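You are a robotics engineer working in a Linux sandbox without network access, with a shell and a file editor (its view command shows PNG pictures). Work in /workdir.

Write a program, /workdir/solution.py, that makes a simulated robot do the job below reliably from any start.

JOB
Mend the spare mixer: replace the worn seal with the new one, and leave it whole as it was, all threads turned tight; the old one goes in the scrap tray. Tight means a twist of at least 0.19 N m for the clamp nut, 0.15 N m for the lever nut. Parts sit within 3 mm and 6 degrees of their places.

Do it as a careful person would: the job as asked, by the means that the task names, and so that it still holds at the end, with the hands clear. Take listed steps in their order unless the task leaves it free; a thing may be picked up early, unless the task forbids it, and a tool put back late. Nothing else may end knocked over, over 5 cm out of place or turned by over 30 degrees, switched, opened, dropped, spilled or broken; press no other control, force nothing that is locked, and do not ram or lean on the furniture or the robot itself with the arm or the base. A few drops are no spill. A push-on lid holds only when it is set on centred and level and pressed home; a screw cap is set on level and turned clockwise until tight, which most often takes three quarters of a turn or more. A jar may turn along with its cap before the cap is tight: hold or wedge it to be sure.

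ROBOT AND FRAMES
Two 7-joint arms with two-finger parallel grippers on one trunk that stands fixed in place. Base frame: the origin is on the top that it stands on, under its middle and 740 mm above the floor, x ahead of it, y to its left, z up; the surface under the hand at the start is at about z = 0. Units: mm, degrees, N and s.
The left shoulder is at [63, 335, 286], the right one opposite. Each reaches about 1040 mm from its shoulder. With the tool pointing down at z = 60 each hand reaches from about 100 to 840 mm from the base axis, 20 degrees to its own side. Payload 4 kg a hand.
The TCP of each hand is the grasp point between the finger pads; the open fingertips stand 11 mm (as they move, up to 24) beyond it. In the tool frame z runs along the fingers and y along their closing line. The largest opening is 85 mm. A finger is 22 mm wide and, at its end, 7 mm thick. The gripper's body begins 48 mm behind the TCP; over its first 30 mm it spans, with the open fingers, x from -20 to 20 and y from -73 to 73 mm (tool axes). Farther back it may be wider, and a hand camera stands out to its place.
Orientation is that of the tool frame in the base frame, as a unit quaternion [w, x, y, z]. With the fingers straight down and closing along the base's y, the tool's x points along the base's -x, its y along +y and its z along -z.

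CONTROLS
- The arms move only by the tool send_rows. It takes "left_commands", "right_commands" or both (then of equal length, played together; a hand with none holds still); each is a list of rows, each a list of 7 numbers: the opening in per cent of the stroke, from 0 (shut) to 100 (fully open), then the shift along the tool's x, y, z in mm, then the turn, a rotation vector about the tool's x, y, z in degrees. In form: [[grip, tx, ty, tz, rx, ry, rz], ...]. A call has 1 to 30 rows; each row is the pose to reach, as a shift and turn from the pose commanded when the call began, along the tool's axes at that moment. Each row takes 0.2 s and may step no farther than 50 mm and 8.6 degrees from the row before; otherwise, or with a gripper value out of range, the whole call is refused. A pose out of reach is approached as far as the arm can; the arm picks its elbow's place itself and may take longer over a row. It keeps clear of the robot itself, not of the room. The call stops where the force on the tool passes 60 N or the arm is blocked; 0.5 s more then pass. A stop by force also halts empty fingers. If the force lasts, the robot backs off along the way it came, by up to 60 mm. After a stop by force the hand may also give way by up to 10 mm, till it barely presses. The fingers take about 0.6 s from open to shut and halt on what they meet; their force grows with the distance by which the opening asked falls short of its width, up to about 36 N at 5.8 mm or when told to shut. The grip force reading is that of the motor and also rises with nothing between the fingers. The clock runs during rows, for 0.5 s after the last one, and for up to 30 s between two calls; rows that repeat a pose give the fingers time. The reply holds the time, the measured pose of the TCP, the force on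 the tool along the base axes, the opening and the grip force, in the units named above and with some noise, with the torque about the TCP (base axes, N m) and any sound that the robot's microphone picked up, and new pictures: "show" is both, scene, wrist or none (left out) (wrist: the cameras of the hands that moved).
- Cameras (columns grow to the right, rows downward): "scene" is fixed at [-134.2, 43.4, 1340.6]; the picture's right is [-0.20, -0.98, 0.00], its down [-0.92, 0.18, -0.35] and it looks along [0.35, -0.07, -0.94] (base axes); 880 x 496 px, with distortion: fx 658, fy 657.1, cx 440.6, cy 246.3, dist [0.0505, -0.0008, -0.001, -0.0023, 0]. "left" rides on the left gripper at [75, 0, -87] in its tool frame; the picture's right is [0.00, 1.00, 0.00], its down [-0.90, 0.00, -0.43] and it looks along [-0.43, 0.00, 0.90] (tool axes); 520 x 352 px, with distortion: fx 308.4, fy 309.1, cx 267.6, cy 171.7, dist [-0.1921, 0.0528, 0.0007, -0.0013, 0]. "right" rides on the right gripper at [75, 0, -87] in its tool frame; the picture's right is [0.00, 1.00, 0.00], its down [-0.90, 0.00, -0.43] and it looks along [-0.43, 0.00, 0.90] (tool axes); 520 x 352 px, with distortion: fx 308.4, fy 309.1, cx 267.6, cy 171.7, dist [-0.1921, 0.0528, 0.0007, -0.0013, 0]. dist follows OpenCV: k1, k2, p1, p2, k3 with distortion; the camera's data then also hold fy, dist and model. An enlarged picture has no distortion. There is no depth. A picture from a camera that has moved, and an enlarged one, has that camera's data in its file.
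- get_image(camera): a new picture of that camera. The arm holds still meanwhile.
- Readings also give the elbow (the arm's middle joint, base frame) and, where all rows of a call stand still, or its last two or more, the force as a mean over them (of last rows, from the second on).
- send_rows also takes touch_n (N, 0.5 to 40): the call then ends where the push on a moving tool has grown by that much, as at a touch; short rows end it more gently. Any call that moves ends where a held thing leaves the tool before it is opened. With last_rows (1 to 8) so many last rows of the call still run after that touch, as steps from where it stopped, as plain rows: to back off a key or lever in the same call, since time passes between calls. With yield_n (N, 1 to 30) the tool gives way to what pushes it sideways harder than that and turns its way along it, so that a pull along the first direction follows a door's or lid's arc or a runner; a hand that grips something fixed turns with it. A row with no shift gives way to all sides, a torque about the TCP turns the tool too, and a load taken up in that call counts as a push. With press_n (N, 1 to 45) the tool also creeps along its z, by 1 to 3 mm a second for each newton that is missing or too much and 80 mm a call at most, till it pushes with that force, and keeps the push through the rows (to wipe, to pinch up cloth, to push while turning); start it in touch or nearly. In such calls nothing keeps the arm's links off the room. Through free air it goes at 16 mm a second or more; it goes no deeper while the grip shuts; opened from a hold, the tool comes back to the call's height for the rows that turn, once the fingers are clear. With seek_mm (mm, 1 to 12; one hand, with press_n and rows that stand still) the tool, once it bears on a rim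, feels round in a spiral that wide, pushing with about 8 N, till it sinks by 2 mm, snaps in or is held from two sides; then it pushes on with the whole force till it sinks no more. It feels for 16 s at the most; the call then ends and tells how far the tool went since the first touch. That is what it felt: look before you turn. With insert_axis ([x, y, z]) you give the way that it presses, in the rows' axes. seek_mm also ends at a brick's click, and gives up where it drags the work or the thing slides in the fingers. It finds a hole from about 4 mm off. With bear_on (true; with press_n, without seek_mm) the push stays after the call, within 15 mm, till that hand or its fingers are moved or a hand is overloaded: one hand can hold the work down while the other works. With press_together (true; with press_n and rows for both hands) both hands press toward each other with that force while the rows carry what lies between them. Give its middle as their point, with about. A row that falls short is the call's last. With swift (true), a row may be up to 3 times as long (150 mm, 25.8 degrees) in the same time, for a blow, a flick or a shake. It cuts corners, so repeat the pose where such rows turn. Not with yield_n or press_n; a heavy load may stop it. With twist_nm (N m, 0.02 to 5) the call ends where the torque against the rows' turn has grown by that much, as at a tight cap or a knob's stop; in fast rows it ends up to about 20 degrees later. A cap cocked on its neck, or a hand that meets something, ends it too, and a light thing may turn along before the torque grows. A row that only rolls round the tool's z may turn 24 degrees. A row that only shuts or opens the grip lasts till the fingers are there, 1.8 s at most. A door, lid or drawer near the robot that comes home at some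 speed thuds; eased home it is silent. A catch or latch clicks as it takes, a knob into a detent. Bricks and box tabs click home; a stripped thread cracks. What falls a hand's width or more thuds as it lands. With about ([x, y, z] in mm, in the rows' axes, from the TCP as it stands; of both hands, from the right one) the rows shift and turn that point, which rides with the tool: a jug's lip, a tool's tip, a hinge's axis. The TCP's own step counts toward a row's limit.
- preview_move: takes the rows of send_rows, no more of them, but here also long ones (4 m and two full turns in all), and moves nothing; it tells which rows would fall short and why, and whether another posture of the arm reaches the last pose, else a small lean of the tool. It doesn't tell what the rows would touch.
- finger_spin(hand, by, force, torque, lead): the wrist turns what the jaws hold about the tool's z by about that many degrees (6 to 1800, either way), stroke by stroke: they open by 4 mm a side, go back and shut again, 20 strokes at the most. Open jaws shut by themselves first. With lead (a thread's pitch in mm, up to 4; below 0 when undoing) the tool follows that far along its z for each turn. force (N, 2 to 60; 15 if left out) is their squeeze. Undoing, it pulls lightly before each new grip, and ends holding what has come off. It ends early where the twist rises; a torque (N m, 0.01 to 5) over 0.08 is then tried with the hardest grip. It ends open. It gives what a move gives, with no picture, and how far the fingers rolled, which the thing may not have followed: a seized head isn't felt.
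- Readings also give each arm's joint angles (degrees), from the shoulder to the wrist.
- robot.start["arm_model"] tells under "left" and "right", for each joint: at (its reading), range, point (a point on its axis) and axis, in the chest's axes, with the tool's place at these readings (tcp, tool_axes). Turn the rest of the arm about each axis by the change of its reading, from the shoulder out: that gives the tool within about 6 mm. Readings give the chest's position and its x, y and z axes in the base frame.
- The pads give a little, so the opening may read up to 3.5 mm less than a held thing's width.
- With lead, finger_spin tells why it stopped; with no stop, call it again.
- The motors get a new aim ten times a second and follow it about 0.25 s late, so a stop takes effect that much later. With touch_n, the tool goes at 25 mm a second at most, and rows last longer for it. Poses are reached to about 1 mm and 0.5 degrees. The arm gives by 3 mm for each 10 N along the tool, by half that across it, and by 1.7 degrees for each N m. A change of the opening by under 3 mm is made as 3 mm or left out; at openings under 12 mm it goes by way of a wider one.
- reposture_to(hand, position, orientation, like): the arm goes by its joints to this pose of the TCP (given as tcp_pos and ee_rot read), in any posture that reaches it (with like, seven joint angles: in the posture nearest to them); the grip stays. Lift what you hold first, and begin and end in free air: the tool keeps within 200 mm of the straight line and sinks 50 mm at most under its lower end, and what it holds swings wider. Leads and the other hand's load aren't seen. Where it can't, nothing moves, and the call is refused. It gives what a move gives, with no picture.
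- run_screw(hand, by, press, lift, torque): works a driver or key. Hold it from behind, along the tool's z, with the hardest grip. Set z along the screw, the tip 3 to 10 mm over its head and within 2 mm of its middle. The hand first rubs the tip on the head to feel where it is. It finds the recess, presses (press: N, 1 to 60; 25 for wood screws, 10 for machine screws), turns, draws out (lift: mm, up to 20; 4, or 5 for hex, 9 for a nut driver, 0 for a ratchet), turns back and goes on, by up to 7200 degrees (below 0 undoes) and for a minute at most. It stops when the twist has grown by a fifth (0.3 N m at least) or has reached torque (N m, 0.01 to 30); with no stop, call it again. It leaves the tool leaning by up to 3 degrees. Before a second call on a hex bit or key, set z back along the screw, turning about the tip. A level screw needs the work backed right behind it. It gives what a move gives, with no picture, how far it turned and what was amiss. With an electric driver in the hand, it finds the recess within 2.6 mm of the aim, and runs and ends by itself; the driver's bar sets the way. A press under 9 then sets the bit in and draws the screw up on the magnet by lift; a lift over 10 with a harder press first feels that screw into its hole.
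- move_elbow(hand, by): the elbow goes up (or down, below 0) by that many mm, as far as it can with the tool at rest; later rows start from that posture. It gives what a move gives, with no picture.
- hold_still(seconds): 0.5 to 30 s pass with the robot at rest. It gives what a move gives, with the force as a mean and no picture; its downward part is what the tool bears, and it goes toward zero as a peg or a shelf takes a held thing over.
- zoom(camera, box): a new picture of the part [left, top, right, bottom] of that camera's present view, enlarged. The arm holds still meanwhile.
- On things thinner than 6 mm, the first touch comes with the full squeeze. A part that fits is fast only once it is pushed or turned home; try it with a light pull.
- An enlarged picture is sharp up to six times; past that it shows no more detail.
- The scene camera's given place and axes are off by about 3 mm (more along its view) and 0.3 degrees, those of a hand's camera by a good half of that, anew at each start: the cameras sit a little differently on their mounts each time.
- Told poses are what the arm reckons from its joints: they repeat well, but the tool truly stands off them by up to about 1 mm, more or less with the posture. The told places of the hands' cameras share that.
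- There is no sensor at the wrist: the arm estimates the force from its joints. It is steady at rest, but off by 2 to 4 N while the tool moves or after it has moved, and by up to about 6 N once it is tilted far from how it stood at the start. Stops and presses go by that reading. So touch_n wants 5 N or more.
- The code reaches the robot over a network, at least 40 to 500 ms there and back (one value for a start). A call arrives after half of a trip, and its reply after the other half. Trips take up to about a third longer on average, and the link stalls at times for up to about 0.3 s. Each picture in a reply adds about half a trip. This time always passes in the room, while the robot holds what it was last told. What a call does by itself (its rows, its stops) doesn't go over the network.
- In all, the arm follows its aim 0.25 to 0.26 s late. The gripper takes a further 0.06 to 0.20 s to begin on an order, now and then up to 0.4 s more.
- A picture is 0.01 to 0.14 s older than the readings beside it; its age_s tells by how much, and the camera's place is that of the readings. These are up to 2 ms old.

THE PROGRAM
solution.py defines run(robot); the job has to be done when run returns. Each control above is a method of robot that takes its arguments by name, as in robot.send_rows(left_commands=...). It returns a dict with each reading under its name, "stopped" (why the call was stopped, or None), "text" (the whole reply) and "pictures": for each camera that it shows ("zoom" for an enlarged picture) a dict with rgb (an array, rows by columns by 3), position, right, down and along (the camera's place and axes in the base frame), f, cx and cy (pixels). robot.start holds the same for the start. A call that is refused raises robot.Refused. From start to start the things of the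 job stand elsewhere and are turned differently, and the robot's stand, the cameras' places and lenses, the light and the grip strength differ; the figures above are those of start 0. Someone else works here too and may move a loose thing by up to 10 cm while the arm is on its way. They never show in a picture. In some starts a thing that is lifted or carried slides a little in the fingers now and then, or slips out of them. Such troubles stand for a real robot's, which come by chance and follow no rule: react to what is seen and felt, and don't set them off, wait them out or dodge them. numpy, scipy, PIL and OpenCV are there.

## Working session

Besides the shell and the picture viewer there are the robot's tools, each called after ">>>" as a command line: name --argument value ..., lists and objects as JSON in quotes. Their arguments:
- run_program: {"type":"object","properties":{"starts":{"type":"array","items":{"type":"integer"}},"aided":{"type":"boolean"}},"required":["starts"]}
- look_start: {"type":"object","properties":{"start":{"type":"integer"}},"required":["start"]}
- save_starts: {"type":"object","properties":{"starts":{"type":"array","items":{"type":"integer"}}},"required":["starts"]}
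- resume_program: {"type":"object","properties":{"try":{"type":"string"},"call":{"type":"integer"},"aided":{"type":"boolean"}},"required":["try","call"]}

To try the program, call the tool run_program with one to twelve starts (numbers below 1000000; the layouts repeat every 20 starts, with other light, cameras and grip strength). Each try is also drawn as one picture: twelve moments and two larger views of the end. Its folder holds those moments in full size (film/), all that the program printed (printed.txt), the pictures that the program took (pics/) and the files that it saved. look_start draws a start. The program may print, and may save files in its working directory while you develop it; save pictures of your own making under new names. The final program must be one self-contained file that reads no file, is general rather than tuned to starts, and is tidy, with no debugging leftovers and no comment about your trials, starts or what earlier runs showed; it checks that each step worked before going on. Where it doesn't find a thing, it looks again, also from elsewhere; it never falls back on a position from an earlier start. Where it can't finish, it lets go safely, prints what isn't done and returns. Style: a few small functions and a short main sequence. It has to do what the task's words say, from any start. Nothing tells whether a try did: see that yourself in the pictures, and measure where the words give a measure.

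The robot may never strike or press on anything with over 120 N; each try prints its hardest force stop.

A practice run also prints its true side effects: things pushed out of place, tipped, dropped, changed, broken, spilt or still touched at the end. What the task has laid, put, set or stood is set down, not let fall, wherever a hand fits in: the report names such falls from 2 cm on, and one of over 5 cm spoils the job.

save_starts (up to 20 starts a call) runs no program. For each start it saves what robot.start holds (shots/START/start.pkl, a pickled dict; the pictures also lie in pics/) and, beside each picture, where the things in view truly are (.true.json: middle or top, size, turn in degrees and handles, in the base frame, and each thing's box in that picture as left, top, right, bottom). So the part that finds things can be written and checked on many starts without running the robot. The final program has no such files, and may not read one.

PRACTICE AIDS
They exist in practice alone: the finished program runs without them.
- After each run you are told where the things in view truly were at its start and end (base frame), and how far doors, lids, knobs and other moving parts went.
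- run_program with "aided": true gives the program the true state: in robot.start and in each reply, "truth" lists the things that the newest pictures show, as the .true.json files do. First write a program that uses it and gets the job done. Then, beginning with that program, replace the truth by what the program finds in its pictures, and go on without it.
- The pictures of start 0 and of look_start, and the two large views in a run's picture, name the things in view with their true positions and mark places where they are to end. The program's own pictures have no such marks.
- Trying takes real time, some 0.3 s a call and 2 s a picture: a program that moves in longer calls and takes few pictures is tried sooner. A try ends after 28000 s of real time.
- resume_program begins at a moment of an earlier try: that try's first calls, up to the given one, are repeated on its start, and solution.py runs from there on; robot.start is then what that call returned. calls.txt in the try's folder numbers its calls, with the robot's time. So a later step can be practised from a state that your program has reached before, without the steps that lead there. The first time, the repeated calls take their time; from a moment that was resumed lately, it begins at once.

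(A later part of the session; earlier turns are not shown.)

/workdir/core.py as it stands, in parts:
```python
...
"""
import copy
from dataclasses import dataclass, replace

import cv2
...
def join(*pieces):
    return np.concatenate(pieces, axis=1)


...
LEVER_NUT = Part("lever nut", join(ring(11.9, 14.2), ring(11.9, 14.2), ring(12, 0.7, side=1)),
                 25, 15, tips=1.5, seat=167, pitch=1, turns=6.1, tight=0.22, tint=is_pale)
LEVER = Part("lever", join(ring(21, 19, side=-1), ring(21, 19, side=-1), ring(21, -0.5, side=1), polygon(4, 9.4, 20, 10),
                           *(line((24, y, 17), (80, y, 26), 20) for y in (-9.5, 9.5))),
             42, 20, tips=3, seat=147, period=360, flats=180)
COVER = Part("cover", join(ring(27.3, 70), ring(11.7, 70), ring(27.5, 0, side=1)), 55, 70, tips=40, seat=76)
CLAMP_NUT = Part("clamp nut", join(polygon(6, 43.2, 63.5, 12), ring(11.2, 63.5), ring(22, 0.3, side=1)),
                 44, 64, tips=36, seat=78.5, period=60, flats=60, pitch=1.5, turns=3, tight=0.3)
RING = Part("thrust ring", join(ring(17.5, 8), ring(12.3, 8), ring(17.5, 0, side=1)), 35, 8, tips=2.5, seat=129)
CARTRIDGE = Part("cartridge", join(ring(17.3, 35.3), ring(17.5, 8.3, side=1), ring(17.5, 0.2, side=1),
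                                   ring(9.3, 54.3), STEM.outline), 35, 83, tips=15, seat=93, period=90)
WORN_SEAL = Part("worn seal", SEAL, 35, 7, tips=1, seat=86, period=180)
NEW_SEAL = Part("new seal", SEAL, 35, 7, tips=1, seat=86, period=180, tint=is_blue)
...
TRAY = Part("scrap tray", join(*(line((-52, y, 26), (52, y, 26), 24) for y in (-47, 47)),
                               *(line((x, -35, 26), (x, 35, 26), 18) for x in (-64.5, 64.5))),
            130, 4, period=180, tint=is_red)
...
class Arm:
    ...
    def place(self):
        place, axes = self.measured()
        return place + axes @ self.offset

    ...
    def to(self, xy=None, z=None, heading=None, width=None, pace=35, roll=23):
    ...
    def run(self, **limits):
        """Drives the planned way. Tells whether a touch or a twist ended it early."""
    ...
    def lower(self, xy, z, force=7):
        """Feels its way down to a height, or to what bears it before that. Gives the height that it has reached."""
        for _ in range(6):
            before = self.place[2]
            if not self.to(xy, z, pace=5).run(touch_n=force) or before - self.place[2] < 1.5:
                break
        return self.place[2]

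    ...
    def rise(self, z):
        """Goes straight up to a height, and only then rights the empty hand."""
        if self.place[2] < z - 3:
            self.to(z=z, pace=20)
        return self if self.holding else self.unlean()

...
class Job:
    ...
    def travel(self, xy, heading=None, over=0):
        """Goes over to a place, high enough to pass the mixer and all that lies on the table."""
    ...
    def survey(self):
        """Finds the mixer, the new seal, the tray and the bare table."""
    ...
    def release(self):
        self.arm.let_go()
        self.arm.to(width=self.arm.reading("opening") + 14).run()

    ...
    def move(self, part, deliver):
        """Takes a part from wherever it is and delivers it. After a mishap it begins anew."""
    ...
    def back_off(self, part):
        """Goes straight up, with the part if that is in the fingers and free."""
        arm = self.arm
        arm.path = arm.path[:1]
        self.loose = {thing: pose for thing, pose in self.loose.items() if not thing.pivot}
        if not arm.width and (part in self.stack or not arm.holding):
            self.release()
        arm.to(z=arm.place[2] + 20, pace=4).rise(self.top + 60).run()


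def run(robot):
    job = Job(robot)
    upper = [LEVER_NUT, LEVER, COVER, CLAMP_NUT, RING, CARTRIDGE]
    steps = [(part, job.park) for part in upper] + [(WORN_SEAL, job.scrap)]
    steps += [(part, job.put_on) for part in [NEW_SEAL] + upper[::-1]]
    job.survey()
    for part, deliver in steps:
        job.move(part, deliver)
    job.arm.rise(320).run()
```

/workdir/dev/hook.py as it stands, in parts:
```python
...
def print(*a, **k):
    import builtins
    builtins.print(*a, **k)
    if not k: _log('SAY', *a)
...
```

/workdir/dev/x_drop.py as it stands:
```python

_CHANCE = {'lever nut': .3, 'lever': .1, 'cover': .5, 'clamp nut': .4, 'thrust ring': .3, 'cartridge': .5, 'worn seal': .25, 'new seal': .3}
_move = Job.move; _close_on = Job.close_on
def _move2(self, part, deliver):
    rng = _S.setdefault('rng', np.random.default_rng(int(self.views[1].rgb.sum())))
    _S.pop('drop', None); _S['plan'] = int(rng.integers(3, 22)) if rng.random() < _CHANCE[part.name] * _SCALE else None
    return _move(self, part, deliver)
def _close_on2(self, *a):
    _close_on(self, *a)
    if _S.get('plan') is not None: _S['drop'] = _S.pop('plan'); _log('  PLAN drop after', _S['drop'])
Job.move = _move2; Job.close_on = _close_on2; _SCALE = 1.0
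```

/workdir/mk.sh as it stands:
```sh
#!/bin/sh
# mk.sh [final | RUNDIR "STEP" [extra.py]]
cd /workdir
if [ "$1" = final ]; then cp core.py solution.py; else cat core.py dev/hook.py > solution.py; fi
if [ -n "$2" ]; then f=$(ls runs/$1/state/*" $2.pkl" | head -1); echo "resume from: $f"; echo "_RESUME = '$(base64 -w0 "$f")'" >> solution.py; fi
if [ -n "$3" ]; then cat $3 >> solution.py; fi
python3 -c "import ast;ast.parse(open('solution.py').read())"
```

```bash
cd /workdir; python3 - <<'E'
s=open('core.py').read()
old=s[s.index("def run(robot):"):]
new='''def run(robot):
    job = Job(robot)
    upper = [LEVER_NUT, LEVER, COVER, CLAMP_NUT, RING, CARTRIDGE]
    steps = [(part, job.park) for part in upper] + [(WORN_SEAL, job.scrap)]
    steps += [(part, job.put_on) for part in [NEW_SEAL] + upper[::-1]]
    try:
        job.survey()
        while steps:
            job.move(*steps[0])
            del steps[0]
    except (Trouble, robot.Refused) as trouble:
        print(f"Given up: {trouble}.")
        print("Not done:", ", ".join(f"{deliver.__name__} {part.name}" for part, deliver in steps))
    job.withdraw()
'''
s=s.replace(old,new)
old='''        arm.to(z=arm.place[2] + 20, pace=4).rise(self.top + 60).run()
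'''
new=old+'''
    def withdraw(self):
        """Sets down whatever is still in the fingers, and takes the hand clear."""
        arm = self.arm
        arm.path = arm.path[:1]
        with suppress(Trouble, self.robot.Refused):
            if arm.holding:
                self.travel(self.loose[TRAY])
                arm.lower(None, -5)
        with suppress(Trouble, self.robot.Refused):
            if not arm.width:
                self.release()
            arm.rise(320).run()
'''
s=s.replace(old,new)
s=s.replace("import copy\n","import copy\nfrom contextlib import suppress\n")
open('core.py','w').write(s)
E
./mk.sh "" "" dev/x_drop.py; cd dev; timeout 280 python3 mock.py 1 | tail -3;  tail -1 /tmp/mock/log.txt | cut -c1-100
```

```text
clamp nut: it slipped out of the fingers
thrust ring: it slipped out of the fingers
cover: it slipped out of the fingers
END 713.6 {'lever nut': None, 'lever': None, 'cover': None, 'clamp nut': None, 'thrust ring': None, 
```

>>> run_program --starts '[140,141,142,143,148,154]' --aided true

```text
start 140: the program ran to its end; ended at 749 s after 286 calls; force stops 0; side effects: none; picture: runs/024_start140/film.png
truly, at the start (base frame, mm): new seal middle [215.0, 46.0, 22.0], turned -119.0 degrees; mixer lever middle [246.0, -120.0, 162.0], turned -90.0 degrees; chrome cover middle [279.0, -120.0, 111.0], turned -90.0 degrees; lever nut middle [279.0, -120.0, 174.0], turned -90.0 degrees; scrap tray top [349.0, 111.0, 4.0], turned -105.0 degrees; spare mixer leaflet middle [538.0, -109.0, 133.0], turned -91.0 degrees; glass lid middle [309.0, -290.0, 7.0], turned -90.0 degrees; yellow plum jar middle [289.0, -380.0, 35.0], turned -90.0 degrees; glass lid middle [379.0, -380.0, 7.0], turned -90.0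 degrees; glass lid middle [219.0, -295.0, 7.0], turned -90.0 degrees; cherry jar middle [199.0, -385.0, 35.0], turned -90.0 degrees; yellow plum jar middle [284.0, -470.0, 35.0], turned -90.0 degrees; glass lid middle [374.0, -475.0, 7.0], turned -90.0 degrees; scrap tray middle [349.0, 111.0, 13.0], turned -105.0 degrees
truly, at the end (base frame, mm): new seal middle [215.0, 46.0, 22.0], turned -119.0 degrees; mixer cartridge middle [279.0, -120.0, 135.0], turned -87.0 degrees; thrust ring middle [279.0, -121.0, 133.0], turned -87.0 degrees; mixer lever middle [418.0, 212.0, 15.0], turned -109.0 degrees; clamp nut middle [303.0, 225.0, 22.0], turned -16.0 degrees; chrome cover middle [349.0, -31.0, 35.0], turned -115.0 degrees; lever nut middle [310.0, 9.0, 8.0], turned 10.0 degrees; worn seal middle [279.0, -120.0, 90.0], turned -88.0 degrees; scrap tray top [349.0, 111.0, 4.0], turned -105.0 degrees; scrap tray middle [349.0, 111.0, 13.0], turned -105.0 degrees; seal stand middle [215.0, 46.0, 9.0], turned 61.0 degrees
lever nut: it slipped out of the fingers
lever nut: the left arm did not get there: stopped in row 10 (left hand): the arm was blocked (hand on something outside); the commanded pose is now the measured one
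lever: it slipped out of the fingers
lever: the left arm did not get there: stopped in row 9 (left hand): the arm was blocked (hand on something outside); the commanded pose is now the measured one
clamp nut: it slipped out of the fingers
clamp nut: the fingers did not get the clamp nut
clamp nut: the fingers did not get the clamp nut
clamp nut: the fingers did not get the clamp nut
clamp nut: the fingers did not get the clamp nut
clamp nut: the fingers did not get the clamp nut
Given up: the clamp nut could not be handled.
Not done: park clamp nut, park thrust ring, park cartridge, scrap worn seal, put_on new seal, put_on cartridge, put_on thrust ring, put_on clamp nut, put_on cover, put_on lever, put_on lever nut

start 141: the program ran to its end; ended at 249 s after 116 calls; force stops 0; side effects: none; picture: runs/024_start141/film.png
truly, at the start (base frame, mm): new seal middle [146.0, 138.0, 22.0], turned -58.0 degrees; mixer lever middle [246.0, -20.0, 162.0], turned -90.0 degrees; chrome cover middle [279.0, -20.0, 111.0], turned -90.0 degrees; lever nut middle [279.0, -20.0, 174.0], turned -90.0 degrees; scrap tray top [363.0, 148.0, 4.0], turned -79.0 degrees; spare mixer leaflet middle [550.0, -24.0, 133.0], turned -90.0 degrees; glass lid middle [309.0, -190.0, 7.0], turned -90.0 degrees; yellow plum jar middle [289.0, -280.0, 35.0], turned -90.0 degrees; glass lid middle [379.0, -280.0, 7.0], turned -90.0 degrees; glass lid middle [219.0, -195.0, 7.0], turned -90.0 degrees; yellow plum jar middle [284.0, -370.0, 35.0], turned -90.0 degrees; glass lid middle [374.0, -375.0, 7.0], turned -90.0 degrees; cherry jar middle [199.0, -285.0, 35.0], turned -90.0 degrees; scrap tray middle [363.0, 148.0, 13.0], turned -79.0 degrees
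truly, at the end (base frame, mm): new seal middle [146.0, 138.0, 22.0], turned -58.0 degrees; mixer cartridge middle [279.0, -20.0, 135.0], turned -87.0 degrees; mixer lever middle [245.0, -22.0, 161.0], turned -87.0 degrees; chrome cover middle [279.0, -20.0, 111.0], turned -90.0 degrees; lever nut middle [335.0, 187.0, 12.0], turned -29.0 degrees; scrap tray top [363.0, 148.0, 4.0], turned -79.0 degrees; scrap tray middle [363.0, 148.0, 13.0], turned -79.0 degrees; seal stand middle [146.0, 138.0, 9.0], turned 122.0 degrees; preserving rack middle [289.0, -540.0, 15.0], turned -90.0 degrees; spare mixer leaflet middle [550.0, -24.0, 133.0], turned -90.0 degrees; preserving leaflet middle [546.0, -540.0, 133.0], turned -90.0 degrees; yellow plum jar middle [284.0, -370.0, 35.0], turned -90.0 degrees; cherry jar middle [194.0, -375.0, 35.0], turned -90.0 degrees
lever nut: it slipped out of the fingers
lever nut: the fingers do not get down round the lever nut
lever nut: the fingers do not get down round the lever nut
lever nut: the fingers do not get down round the lever nut
lever nut: the fingers do not get down round the lever nut
lever nut: the fingers do not get down round the lever nut
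Given up: the lever nut could not be handled.
Not done: park lever nut, park lever, park cover, park clamp nut, park thrust ring, park cartridge, scrap worn seal, put_on new seal, put_on cartridge, put_on thrust ring, put_on clamp nut, put_on cover, put_on lever, put_on lever nut

start 142: the program ran to its end; ended at 765 s after 295 calls; force stops 5, the hardest at 65 N; side effects: mixer seal worn was dropped, not set down; picture: runs/024_start142/film.png
truly, at the start (base frame, mm): new seal middle [217.0, 153.0, 22.0], turned -83.0 degrees; mixer lever middle [296.0, -20.0, 162.0], turned -90.0 degrees; chrome cover middle [329.0, -20.0, 111.0], turned -90.0 degrees; lever nut middle [329.0, -20.0, 174.0], turned -90.0 degrees; scrap tray top [393.0, 211.0, 4.0], turned -68.0 degrees; scrap tray middle [393.0, 211.0, 13.0], turned -68.0 degrees; yellow plum jar middle [339.0, -280.0, 35.0], turned -90.0 degrees; glass lid middle [359.0, -190.0, 7.0], turned -90.0 degrees; glass lid middle [269.0, -195.0, 7.0], turned -90.0 degrees; cherry jar middle [249.0, -285.0, 35.0], turned -90.0 degrees; spare mixer leaflet middle [585.0, 7.0, 133.0], turned -89.0 degrees; glass lid middle [429.0, -280.0, 7.0], turned -90.0 degrees; yellow plum jar middle [334.0, -370.0, 35.0], turned -90.0 degrees; cherry jar middle [244.0, -375.0, 35.0], turned -90.0 degrees
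truly, at the end (base frame, mm): new seal middle [217.0, 153.0, 22.0], turned -83.0 degrees; mixer cartridge middle [522.0, 341.0, 42.0], turned -32.0 degrees; thrust ring middle [209.0, 79.0, 4.0], turned 81.0 degrees; mixer lever middle [427.0, 321.0, 15.0], turned -91.0 degrees; clamp nut middle [421.0, 380.0, 32.0], turned 40.0 degrees; chrome cover middle [390.0, 90.0, 35.0], turned 106.0 degrees; lever nut middle [330.0, 111.0, 8.0], turned 37.0 degrees; worn seal middle [345.0, 79.0, 4.0], turned 30.0 degrees; scrap tray top [393.0, 211.0, 4.0], turned -68.0 degrees; spare mixer leaflet middle [604.0, 9.0, 133.0], turned -90.0 degrees; preserving rack middle [339.0, -540.0, 15.0], turned -90.0 degrees; scrap tray middle [393.0, 211.0, 13.0], turned -68.0 degrees; glass lid middle [359.0, -190.0, 7.0], turned -90.0 degrees; preserving leaflet middle [596.0, -540.0, 133.0], turned -90.0 degrees; cherry jar middle [244.0, -375.0, 35.0], turned -90.0 degrees; yellow plum jar middle [334.0, -370.0, 35.0], turned -90.0 degrees
cover: it slipped out of the fingers
thrust ring: it slipped out of the fingers
cartridge: it slipped out of the fingers
worn seal: it slipped out of the fingers
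worn seal: the left arm did not get there: stopped in row 9 (left hand): the force on the tool passed its limit at 65 N (the readings are from after the stop); the commanded pose is now the measured one
worn seal: the left arm did not get there: stopped in row 10 (left hand): the force on the tool passed its limit at 62 N (the readings are from after the stop); the commanded pose is now the measured one
worn seal: the left arm did not get there: stopped in row 10 (left hand): the force on the tool passed its limit at 62 N (the readings are from after the stop); the commanded pose is now the measured one
worn seal: the left arm did not get there: stopped in row 10 (left hand): the force on the tool passed its limit at 62 N (the readings are from after the stop); the commanded pose is now the measured one
worn seal: the left arm did not get there: stopped in row 10 (left hand): the force on the tool passed its limit at 61 N (the readings are from after the stop); the commanded pose is now the measured one
Given up: the worn seal could not be handled.
Not done: scrap worn seal, put_on new seal, put_on cartridge, put_on thrust ring, put_on clamp nut, put_on cover, put_on lever, put_on lever nut

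start 143: the program ran to its end; ended at 295 s after 127 calls; force stops 5, the hardest at 67 N; side effects: none; picture: runs/024_start143/film.png
truly, at the start (base frame, mm): new seal middle [156.0, 6.0, 22.0], turned -71.0 degrees; mixer lever middle [246.0, -120.0, 162.0], turned -90.0 degrees; chrome cover middle [279.0, -120.0, 111.0], turned -90.0 degrees; lever nut middle [279.0, -120.0, 174.0], turned -90.0 degrees; scrap tray top [345.0, 117.0, 4.0], turned -87.0 degrees; yellow plum jar middle [289.0, -380.0, 35.0], turned -90.0 degrees; glass lid middle [309.0, -290.0, 7.0], turned -90.0 degrees; glass lid middle [379.0, -380.0, 7.0], turned -90.0 degrees; cherry jar middle [199.0, -385.0, 35.0], turned -90.0 degrees; spare mixer leaflet middle [540.0, -127.0, 133.0], turned -88.0 degrees; yellow plum jar middle [284.0, -470.0, 35.0], turned -90.0 degrees; glass lid middle [219.0, -295.0, 7.0], turned -90.0 degrees; scrap tray middle [345.0, 117.0, 13.0], turned -87.0 degrees; glass lid middle [374.0, -475.0, 7.0], turned -90.0 degrees; cherry jar middle [194.0, -475.0, 35.0], turned -90.0 degrees
truly, at the end (base frame, mm): new seal middle [156.0, 6.0, 22.0], turned -71.0 degrees; mixer cartridge middle [279.0, -120.0, 135.0], turned -87.0 degrees; thrust ring middle [279.0, -120.0, 133.0], turned -86.0 degrees; mixer lever middle [410.0, 200.0, 15.0], turned -110.0 degrees; clamp nut middle [279.0, -120.0, 110.0], turned -90.0 degrees; chrome cover middle [281.0, -13.0, 28.0], turned -79.0 degrees; lever nut middle [228.0, 81.0, 8.0], turned 35.0 degrees; scrap tray top [345.0, 117.0, 4.0], turned -87.0 degrees; preserving rack middle [289.0, -640.0, 15.0], turned -90.0 degrees; yellow plum jar middle [284.0, -470.0, 35.0], turned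 -90.0 degrees; preserving leaflet middle [546.0, -640.0, 133.0], turned -90.0 degrees; cherry jar middle [194.0, -475.0, 35.0], turned -90.0 degrees; glass lid middle [374.0, -475.0, 7.0], turned -90.0 degrees; yellow plum jar middle [289.0, -380.0, 35.0], turned -90.0 degrees; cherry jar middle [199.0, -385.0, 35.0], turned -90.0 degrees; glass lid middle [379.0, -380.0, 7.0], turned -90.0 degrees
lever: it slipped out of the fingers
cover: it slipped out of the fingers
cover: the left arm did not get there: stopped in row 13 (left hand): the force on the tool passed its limit at 64 N (the readings are from after the stop); the commanded pose is now the measured one
cover: the left arm did not get there: stopped in row 13 (left hand): the force on the tool passed its limit at 60 N (the readings are from after the stop); the commanded pose is now the measured one
cover: the left arm did not get there: stopped in row 13 (left hand): the force on the tool passed its limit at 67 N (the readings are from after the stop); the commanded pose is now the measured one
cover: the left arm did not get there: stopped in row 12 (left hand): the force on the tool passed its limit at 60 N (the readings are from after the stop); the commanded pose is now the measured one
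cover: the left arm did not get there: stopped in row 13 (left hand): the force on the tool passed its limit at 67 N (the readings are from after the stop); the commanded pose is now the measured one
Given up: the cover could not be handled.
Not done: park cover, park clamp nut, park thrust ring, park cartridge, scrap worn seal, put_on new seal, put_on cartridge, put_on thrust ring, put_on clamp nut, put_on cover, put_on lever, put_on lever nut

start 148: the program ran to its end; ended at 321 s after 126 calls; force stops 0; side effects: none; picture: runs/024_start148/film.png
truly, at the start (base frame, mm): new seal middle [166.0, 47.0, 22.0], turned -108.0 degrees; mixer lever middle [196.0, -120.0, 162.0], turned -90.0 degrees; chrome cover middle [229.0, -120.0, 111.0], turned -90.0 degrees; lever nut middle [229.0, -120.0, 174.0], turned -90.0 degrees; scrap tray top [297.0, 126.0, 4.0], turned -97.0 degrees; spare mixer leaflet middle [493.0, -100.0, 133.0], turned -88.0 degrees; scrap tray middle [297.0, 126.0, 13.0], turned -97.0 degrees; yellow plum jar middle [239.0, -380.0, 35.0], turned -90.0 degrees; glass lid middle [329.0, -380.0, 7.0], turned -90.0 degrees; glass lid middle [259.0, -290.0, 7.0], turned -90.0 degrees; yellow plum jar middle [234.0, -470.0, 35.0], turned -90.0 degrees; glass lid middle [324.0, -475.0, 7.0], turned -90.0 degrees; glass lid middle [169.0, -295.0, 7.0], turned -90.0 degrees; seal stand middle [166.0, 47.0, 9.0], turned 72.0 degrees; cherry jar middle [144.0, -475.0, 35.0], turned -90.0 degrees
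truly, at the end (base frame, mm): new seal middle [166.0, 47.0, 22.0], turned -108.0 degrees; mixer cartridge middle [229.0, -120.0, 135.0], turned -87.0 degrees; thrust ring middle [229.0, -121.0, 133.0], turned -87.0 degrees; mixer lever middle [367.0, 217.0, 15.0], turned -101.0 degrees; clamp nut middle [498.0, 228.0, 22.0], turned -51.0 degrees; chrome cover middle [310.0, 10.0, 35.0], turned -70.0 degrees; lever nut middle [250.0, 10.0, 8.0], turned 30.0 degrees; worn seal middle [229.0, -120.0, 90.0], turned -89.0 degrees; scrap tray top [297.0, 126.0, 4.0], turned -97.0 degrees; preserving leaflet middle [496.0, -640.0, 133.0], turned -90.0 degrees; preserving rack middle [239.0, -640.0, 15.0], turned -90.0 degrees; yellow plum jar middle [234.0, -470.0, 35.0], turned -90.0 degrees; scrap tray middle [297.0, 126.0, 13.0], turned -97.0 degrees; spare mixer leaflet middle [493.0, -100.0, 133.0], turned -88.0 degrees; glass lid middle [324.0, -475.0, 7.0], turned -90.0 degrees; cherry jar middle [144.0, -475.0, 35.0], turned -90.0 degrees
clamp nut: it slipped out of the fingers
clamp nut: the left arm did not get there: it fell short
Given up: the left arm did not get there: it fell short.
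Not done: park clamp nut, park thrust ring, park cartridge, scrap worn seal, put_on new seal, put_on cartridge, put_on thrust ring, put_on clamp nut, put_on cover, put_on lever, put_on lever nut

start 154: the program ran to its end; ended at 221 s after 92 calls; force stops 0; side effects: none; picture: runs/024_start154/film.png
truly, at the start (base frame, mm): new seal middle [303.0, 46.0, 22.0], turned -127.0 degrees; mixer lever middle [346.0, -70.0, 162.0], turned -90.0 degrees; chrome cover middle [379.0, -70.0, 111.0], turned -90.0 degrees; lever nut middle [379.0, -70.0, 174.0], turned -90.0 degrees; scrap tray top [461.0, 96.0, 4.0], turned -97.0 degrees; yellow plum jar middle [389.0, -330.0, 35.0], turned -90.0 degrees; glass lid middle [409.0, -240.0, 7.0], turned -90.0 degrees; glass lid middle [319.0, -245.0, 7.0], turned -90.0 degrees; cherry jar middle [299.0, -335.0, 35.0], turned -90.0 degrees; spare mixer leaflet middle [646.0, -127.0, 133.0], turned -91.0 degrees; glass lid middle [479.0, -330.0, 7.0], turned -90.0 degrees; yellow plum jar middle [384.0, -420.0, 35.0], turned -90.0 degrees; cherry jar middle [294.0, -425.0, 35.0], turned -90.0 degrees; glass lid middle [474.0, -425.0, 7.0], turned -90.0 degrees
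truly, at the end (base frame, mm): new seal middle [303.0, 46.0, 22.0], turned -127.0 degrees; mixer cartridge middle [379.0, -70.0, 135.0], turned -87.0 degrees; thrust ring middle [379.0, -69.0, 133.0], turned -86.0 degrees; mixer lever middle [370.0, 200.0, 15.0], turned -111.0 degrees; clamp nut middle [379.0, -70.0, 110.0], turned -90.0 degrees; chrome cover middle [45.0, -258.0, 27.0], turned -83.0 degrees; lever nut middle [370.0, 118.0, 8.0], turned 50.0 degrees; scrap tray top [461.0, 96.0, 4.0], turned -97.0 degrees; preserving rack middle [389.0, -590.0, 15.0], turned -90.0 degrees; cherry jar middle [294.0, -425.0, 35.0], turned -90.0 degrees; yellow plum jar middle [384.0, -420.0, 35.0], turned -90.0 degrees; cherry jar middle [299.0, -335.0, 35.0], turned -90.0 degrees
cover: it slipped out of the fingers
cover: the left arm did not get there: it fell short
Given up: the left arm did not get there: it fell short.
Not done: park cover, park clamp nut, park thrust ring, park cartridge, scrap worn seal, put_on new seal, put_on cartridge, put_on thrust ring, put_on clamp nut, put_on cover, put_on lever, put_on lever nut
```

```bash
cd /workdir; cat > dev/lg.sh <<'E'
#!/bin/sh
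# lg.sh RUN FROM_PATTERN NLINES [occurrence]
cd /workdir; n=$(grep -n -m ${4:-1} -E "$2" runs/$1/log.txt | tail -1 | cut -d: -f1); sed -n "$n,$((n+$3))p" runs/$1/log.txt | sed -e 's/ gf=[-0-9.]*//' -e 's/ Mz=[-0-9.]*//' -e 's/, /,/g' -e 's/   */ /g' -e 's/stopped in row/row/' | cut -c1-${W:-210}
E
chmod +x dev/lg.sh; dev/lg.sh 024_start140 "PLAN" 75
```

```text
 PLAN drop after 18
[51] t=159.9 take_off l p=[279.0,-121.0,226.0] F=[0.9,-0.4,-0.5] w=25.2 j=[103,51,83,83,-50,89,-78] 
== park lever nut t=159.9 call=51
[52] t=164.0 travel l p=[309.1,10.5,216.6] F=[0.7,-0.7,0.2] w=25.2 j=[40,19,-16,101,6,60,10] 
[53] t=166.1 set_down l p=[309.5,10.0,118.8] F=[0.9,-0.1,0.0] w=30.4 j=[41,28,-14,109,10,43,8] STOP INJECTED: the held thing left the tool
 >> heard: thud
SAY lever nut: it slipped out of the fingers
== back_off lever nut t=166.1 call=53
[54] t=167.7 release l p=[309.6,10.0,118.9] F=[0.9,-0.2,0.0] w=44.5 j=[41,28,-14,109,10,43,8] 
[55] t=170.8 back_off l p=[309.4,10.1,236.0] F=[1.0,-0.2,-1.3] w=44.5 j=[38,18,-17,99,6,63,11] 
== recover lever nut t=170.8 call=55
[56] t=172.7 overlook l p=[309.8,10.6,299.7] F=[0.6,-0.4,-2.2] w=44.5 j=[38,15,-17,91,4,74,13] 
[57] t=176.4 overlook l reposture_to p=[399.9,450.6,380.1] F=[0.6,-0.4,-0.8] w=44.5 j=[-18,6,1,86,0,87,0] 
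 CHANGES [array([649.1,668.9]),array([304.4, 12.2])] true [307.0,8.0,8.0] tilt 0
== identify lever nut t=176.4 call=58
[59] t=180.6 travel l p=[547.5,602.4,401.3] F=[-0.2,0.0,1.6] w=84.8 j=[-29,43,-1,23,1,116,53] STOP row 10 (left hand): the arm was blocked (hand on something outside); the comman
 >> left hand out of reach,approached as far as the arm can: row 9 (row 9: joint 6 at its end (1 is at the shoulder); short by 34.0 mm and 5.0 degrees)
SAY lever nut: the left arm did not get there: row 10 (left hand): the arm was blocked (hand on something outside); the commanded pose is now the measured one
== back_off lever nut t=180.6 call=59
[60] t=182.5 back_off l p=[547.5,602.0,417.4] F=[1.3,0.0,-1.5] w=84.8 j=[-29,42,-1,23,1,116,52] 
== recover lever nut t=182.5 call=60
[61] t=186.5 overlook l reposture_to p=[400.4,449.8,379.8] F=[1.0,-0.2,0.0] w=84.8 j=[-17,6,2,86,0,87,0] 
 CHANGES [array([304.4, 12.2])] true [307.0,8.0,8.0] tilt 0
== identify lever nut t=186.5 call=62
[63] t=194.3 travel l p=[303.9,12.0,211.1] F=[1.5,0.0,0.7] w=84.8 j=[11,30,-60,101,29,64,32] 
 >> 1.91 times; it has an f,cx and cy of its own
[65] t=198.1 travel l p=[304.0,12.2,211.5] F=[0.2,-0.3,0.1] w=84.8 j=[73,19,27,104,-10,59,-48] 
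 >> 1.90 times; it has an f,cx and cy of its own
 FIND 66 identify lever nut [0.95,0.95,0.95] [308.3 7. 1.8 0. -0.2 -1.4] err=[ 1.3 -1. 1.3] 0.0 tilt=0.0 0.9s
 FIND 66 identify lever nut/1 [0.36,0.35,0.34] [311.5 11.1 2.7 63.1 -2.8 -1.3] err=[4.5 3.1 2.2] 134.1 tilt=0.0 1.4s
 FIND 66 identify lever nut/2 [0.12,0.11,0.11] [332.4 41.5 1.5 0. -2.8 -1.5] err=[25.4 33.5 1. ] 0.0 tilt=0.0 0.4s
== pick lever nut t=198.1 call=66
[67] t=204.0 travel l p=[326.3,-16.8,210.4] F=[0.4,-0.2,-1.3] w=84.8 j=[61,23,12,96,-5,61,5] 
 FIND 68 spot lever nut [0.93,0.93,0.93] [308.4 6.7 1.8 0. 0. 0. ] err=[ 1.4 -1.3 1.3] 0.0 tilt=0.0 0.6s
 >> 5.35 times; it has an f,cx and cy of its own
 FIND 69 spot lever nut [0.91,0.9,0.9] [308.1 6.6 1.8 0. 0. 0. ] err=[ 1.1 -1.4 1.3] 0.0 tilt=0.0 0.2s
[70] t=207.8 travel l p=[307.9,7.0,210.9] F=[1.2,-0.1,1.4] w=84.8 j=[60,19,10,102,-4,58,11] 
[71] t=209.8 pick l p=[308.4,7.1,57.0] F=[0.4,0.0,0.3] w=84.8 j=[58,34,8,113,-8,32,16] 
 FIND 72 pick lever nut [0.82,0.82,0.81] [308.4 6.1 1.8 0. 0. 0. ] err=[ 1.4 -1.9 1.3] 0.0 tilt=0.0 0.2s
[73] t=212.4 reach_down l p=[308.0,5.7,57.7] F=[0.7,0.4,-0.3] w=39.3 j=[58,34,8,113,-8,32,16] 
[74] t=213.7 reach_down l p=[308.5,6.3,46.6] F=[1.1,-1.0,1.2] w=39.3 j=[57,36,7,113,-9,31,16] 
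[75] t=215.4 reach_down l {'touch_n': 7} p=[308.3,6.0,27.6] F=[-0.1,-1.3,1.2] w=39.3 j=[57,38,7,114,-9,28,16] 
[76] t=216.9 close_on l p=[308.2,6.0,27.6] F=[-0.1,-1.3,1.2] w=26.0 j=[57,38,7,114,-9,28,16] 
== park lever nut t=216.9 call=76
[77] t=221.3 travel l p=[310.1,9.7,216.9] F=[0.7,0.0,-0.2] w=26.0 j=[58,18,9,101,-3,60,21] 
[78] t=222.9 set_down l p=[309.9,9.7,118.9] F=[0.2,-0.6,-0.2] w=26.0 j=[58,27,9,110,-6,42,24] 
 >> 3.26 times; it has an f,cx and cy of its own
 FIND 79 measure_hold lever nut [0.8,0.79,0.79] [ -2.2 -0.4 -28.5 60. -0.1 2.6] err=[-0.2 -0.4 -1.1] 0.0 tilt=0.0 0.2s
[80] t=224.9 set_down l p=[310.1,9.1,120.2] F=[0.2,-0.8,-0.6] w=26.0 j=[57,25,8,112,-6,39,24] 
[81] t=229.9 set_down l {'touch_n': 7} p=[310.8,8.9,27.7] F=[0.3,-0.9,0.5] w=26.0 j=[54,37,4,116,-9,23,27] STOP row 20 (left hand): the force on the tool changed by as much as was asked; the 
[82] t=231.3 set_down l {'touch_n': 7} p=[311.0,8.8,27.7] F=[0.5,-0.7,1.2] w=26.0 j=[54,37,4,116,-9,23,27] STOP row 2 (left hand): the force on the tool changed by as much as was asked; the c
[83] t=233.0 release l p=[310.9,9.2,27.7] F=[-0.4,-0.9,0.6] w=39.5 j=[55,37,5,116,-8,24,26] 
== move lever park t=233.0 call=83
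== take_off lever t=233.0 call=83
[84] t=236.3 travel l p=[310.4,9.1,211.7] F=[0.2,-0.4,-0.7] w=39.5 j=[57,19,7,102,-2,59,21] 
[85] t=238.2 travel l p=[279.3,-121.5,210.1] F=[0.5,0.1,0.0] w=85.3 j=[69,30,8,83,-4,66,4] 
[86] t=239.7 inspect l p=[279.4,-120.8,215.6] F=[0.3,-0.2,-1.2] w=85.3 j=[68,30,8,82,-4,67,4] 
 >> 1.88 times; it has an f,cx and cy of its own
 FIND 87 inspect lever [0.67,0.65,0.65] [ 279.4 -121.4 148.8 184.6 0. 0. ] err=[ 1. -0.7 2.8] 0.6 tilt=3.0 0.4s
[88] t=242.7 reach_down l p=[279.6,-120.8,215.9] F=[1.3,-0.1,0.7] w=55.9 j=[99,42,66,84,-39,78,-35] 
[89] t=243.8 reach_down l p=[279.8,-120.3,196.3] F=[0.0,0.1,1.1] w=55.9 j=[99,43,65,86,-40,76,-35] 
[90] t=245.8 reach_down l {'touch_n': 7} p=[279.6,-120.7,172.2] F=[0.7,-0.8,0.4] w=55.9 j=[98,45,63,88,-41,72,-33] 
[91] t=247.8 close_on l p=[279.6,-120.6,172.6] F=[1.2,-1.3,-0.2] w=42.4 j=[98,45,63,88,-41,73,-34] 
 PLAN drop after 3
[92] t=250.3 take_off l p=[279.8,-120.4,189.0] F=[0.3,0.3,0.5] w=47.6 j=[99,43,64,86,-40,75,-35] STOP INJECTED: the held thing left the tool
SAY lever: it slipped out of the fingers
== back_off lever t=250.3 call=92
[93] t=251.9 release l p=[279.7,-120.3,188.9] F=[0.5,-0.2,-0.7] w=61.6 j=[99,44,65,87,-41,75,-34] 
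[94] t=254.2 back_off l p=[279.9,-120.5,236.3] F=[1.0,-0.6,-0.3] w=61.6 j=[99,40,66,82,-37,80,-37] 
== recover lever t=254.2 call=94
[95] t=256.1 overlook l p=[279.3,-120.4,300.4] F=[0.3,-1.4,-0.9] w=61.6 j=[99,38,68,74,-34,89,-40] 
[96] t=262.4 overlook l reposture_to p=[399.8,449.9,380.2] F=[1.6,-1.5,0.2] w=61.6 j=[-18,6,1,86,0,87,0] 
 CHANGES [array([650.1,665.3])] true [245.0,-123.0,165.0] tilt 6
== identify lever t=262.4 call=97
[98] t=266.5 travel l p=[547.3,602.7,398.3] F=[-1.0,-0.9,1.8] w=85.3 j=[-29,43,-1,24,1,116,53] STOP row 9 (left hand): the arm was blocked (hand on something outside); the command
SAY lever: the left arm did not get there: row 9 (left hand): the arm was blocked (hand on something outside); the commanded pose is now the measured one
```

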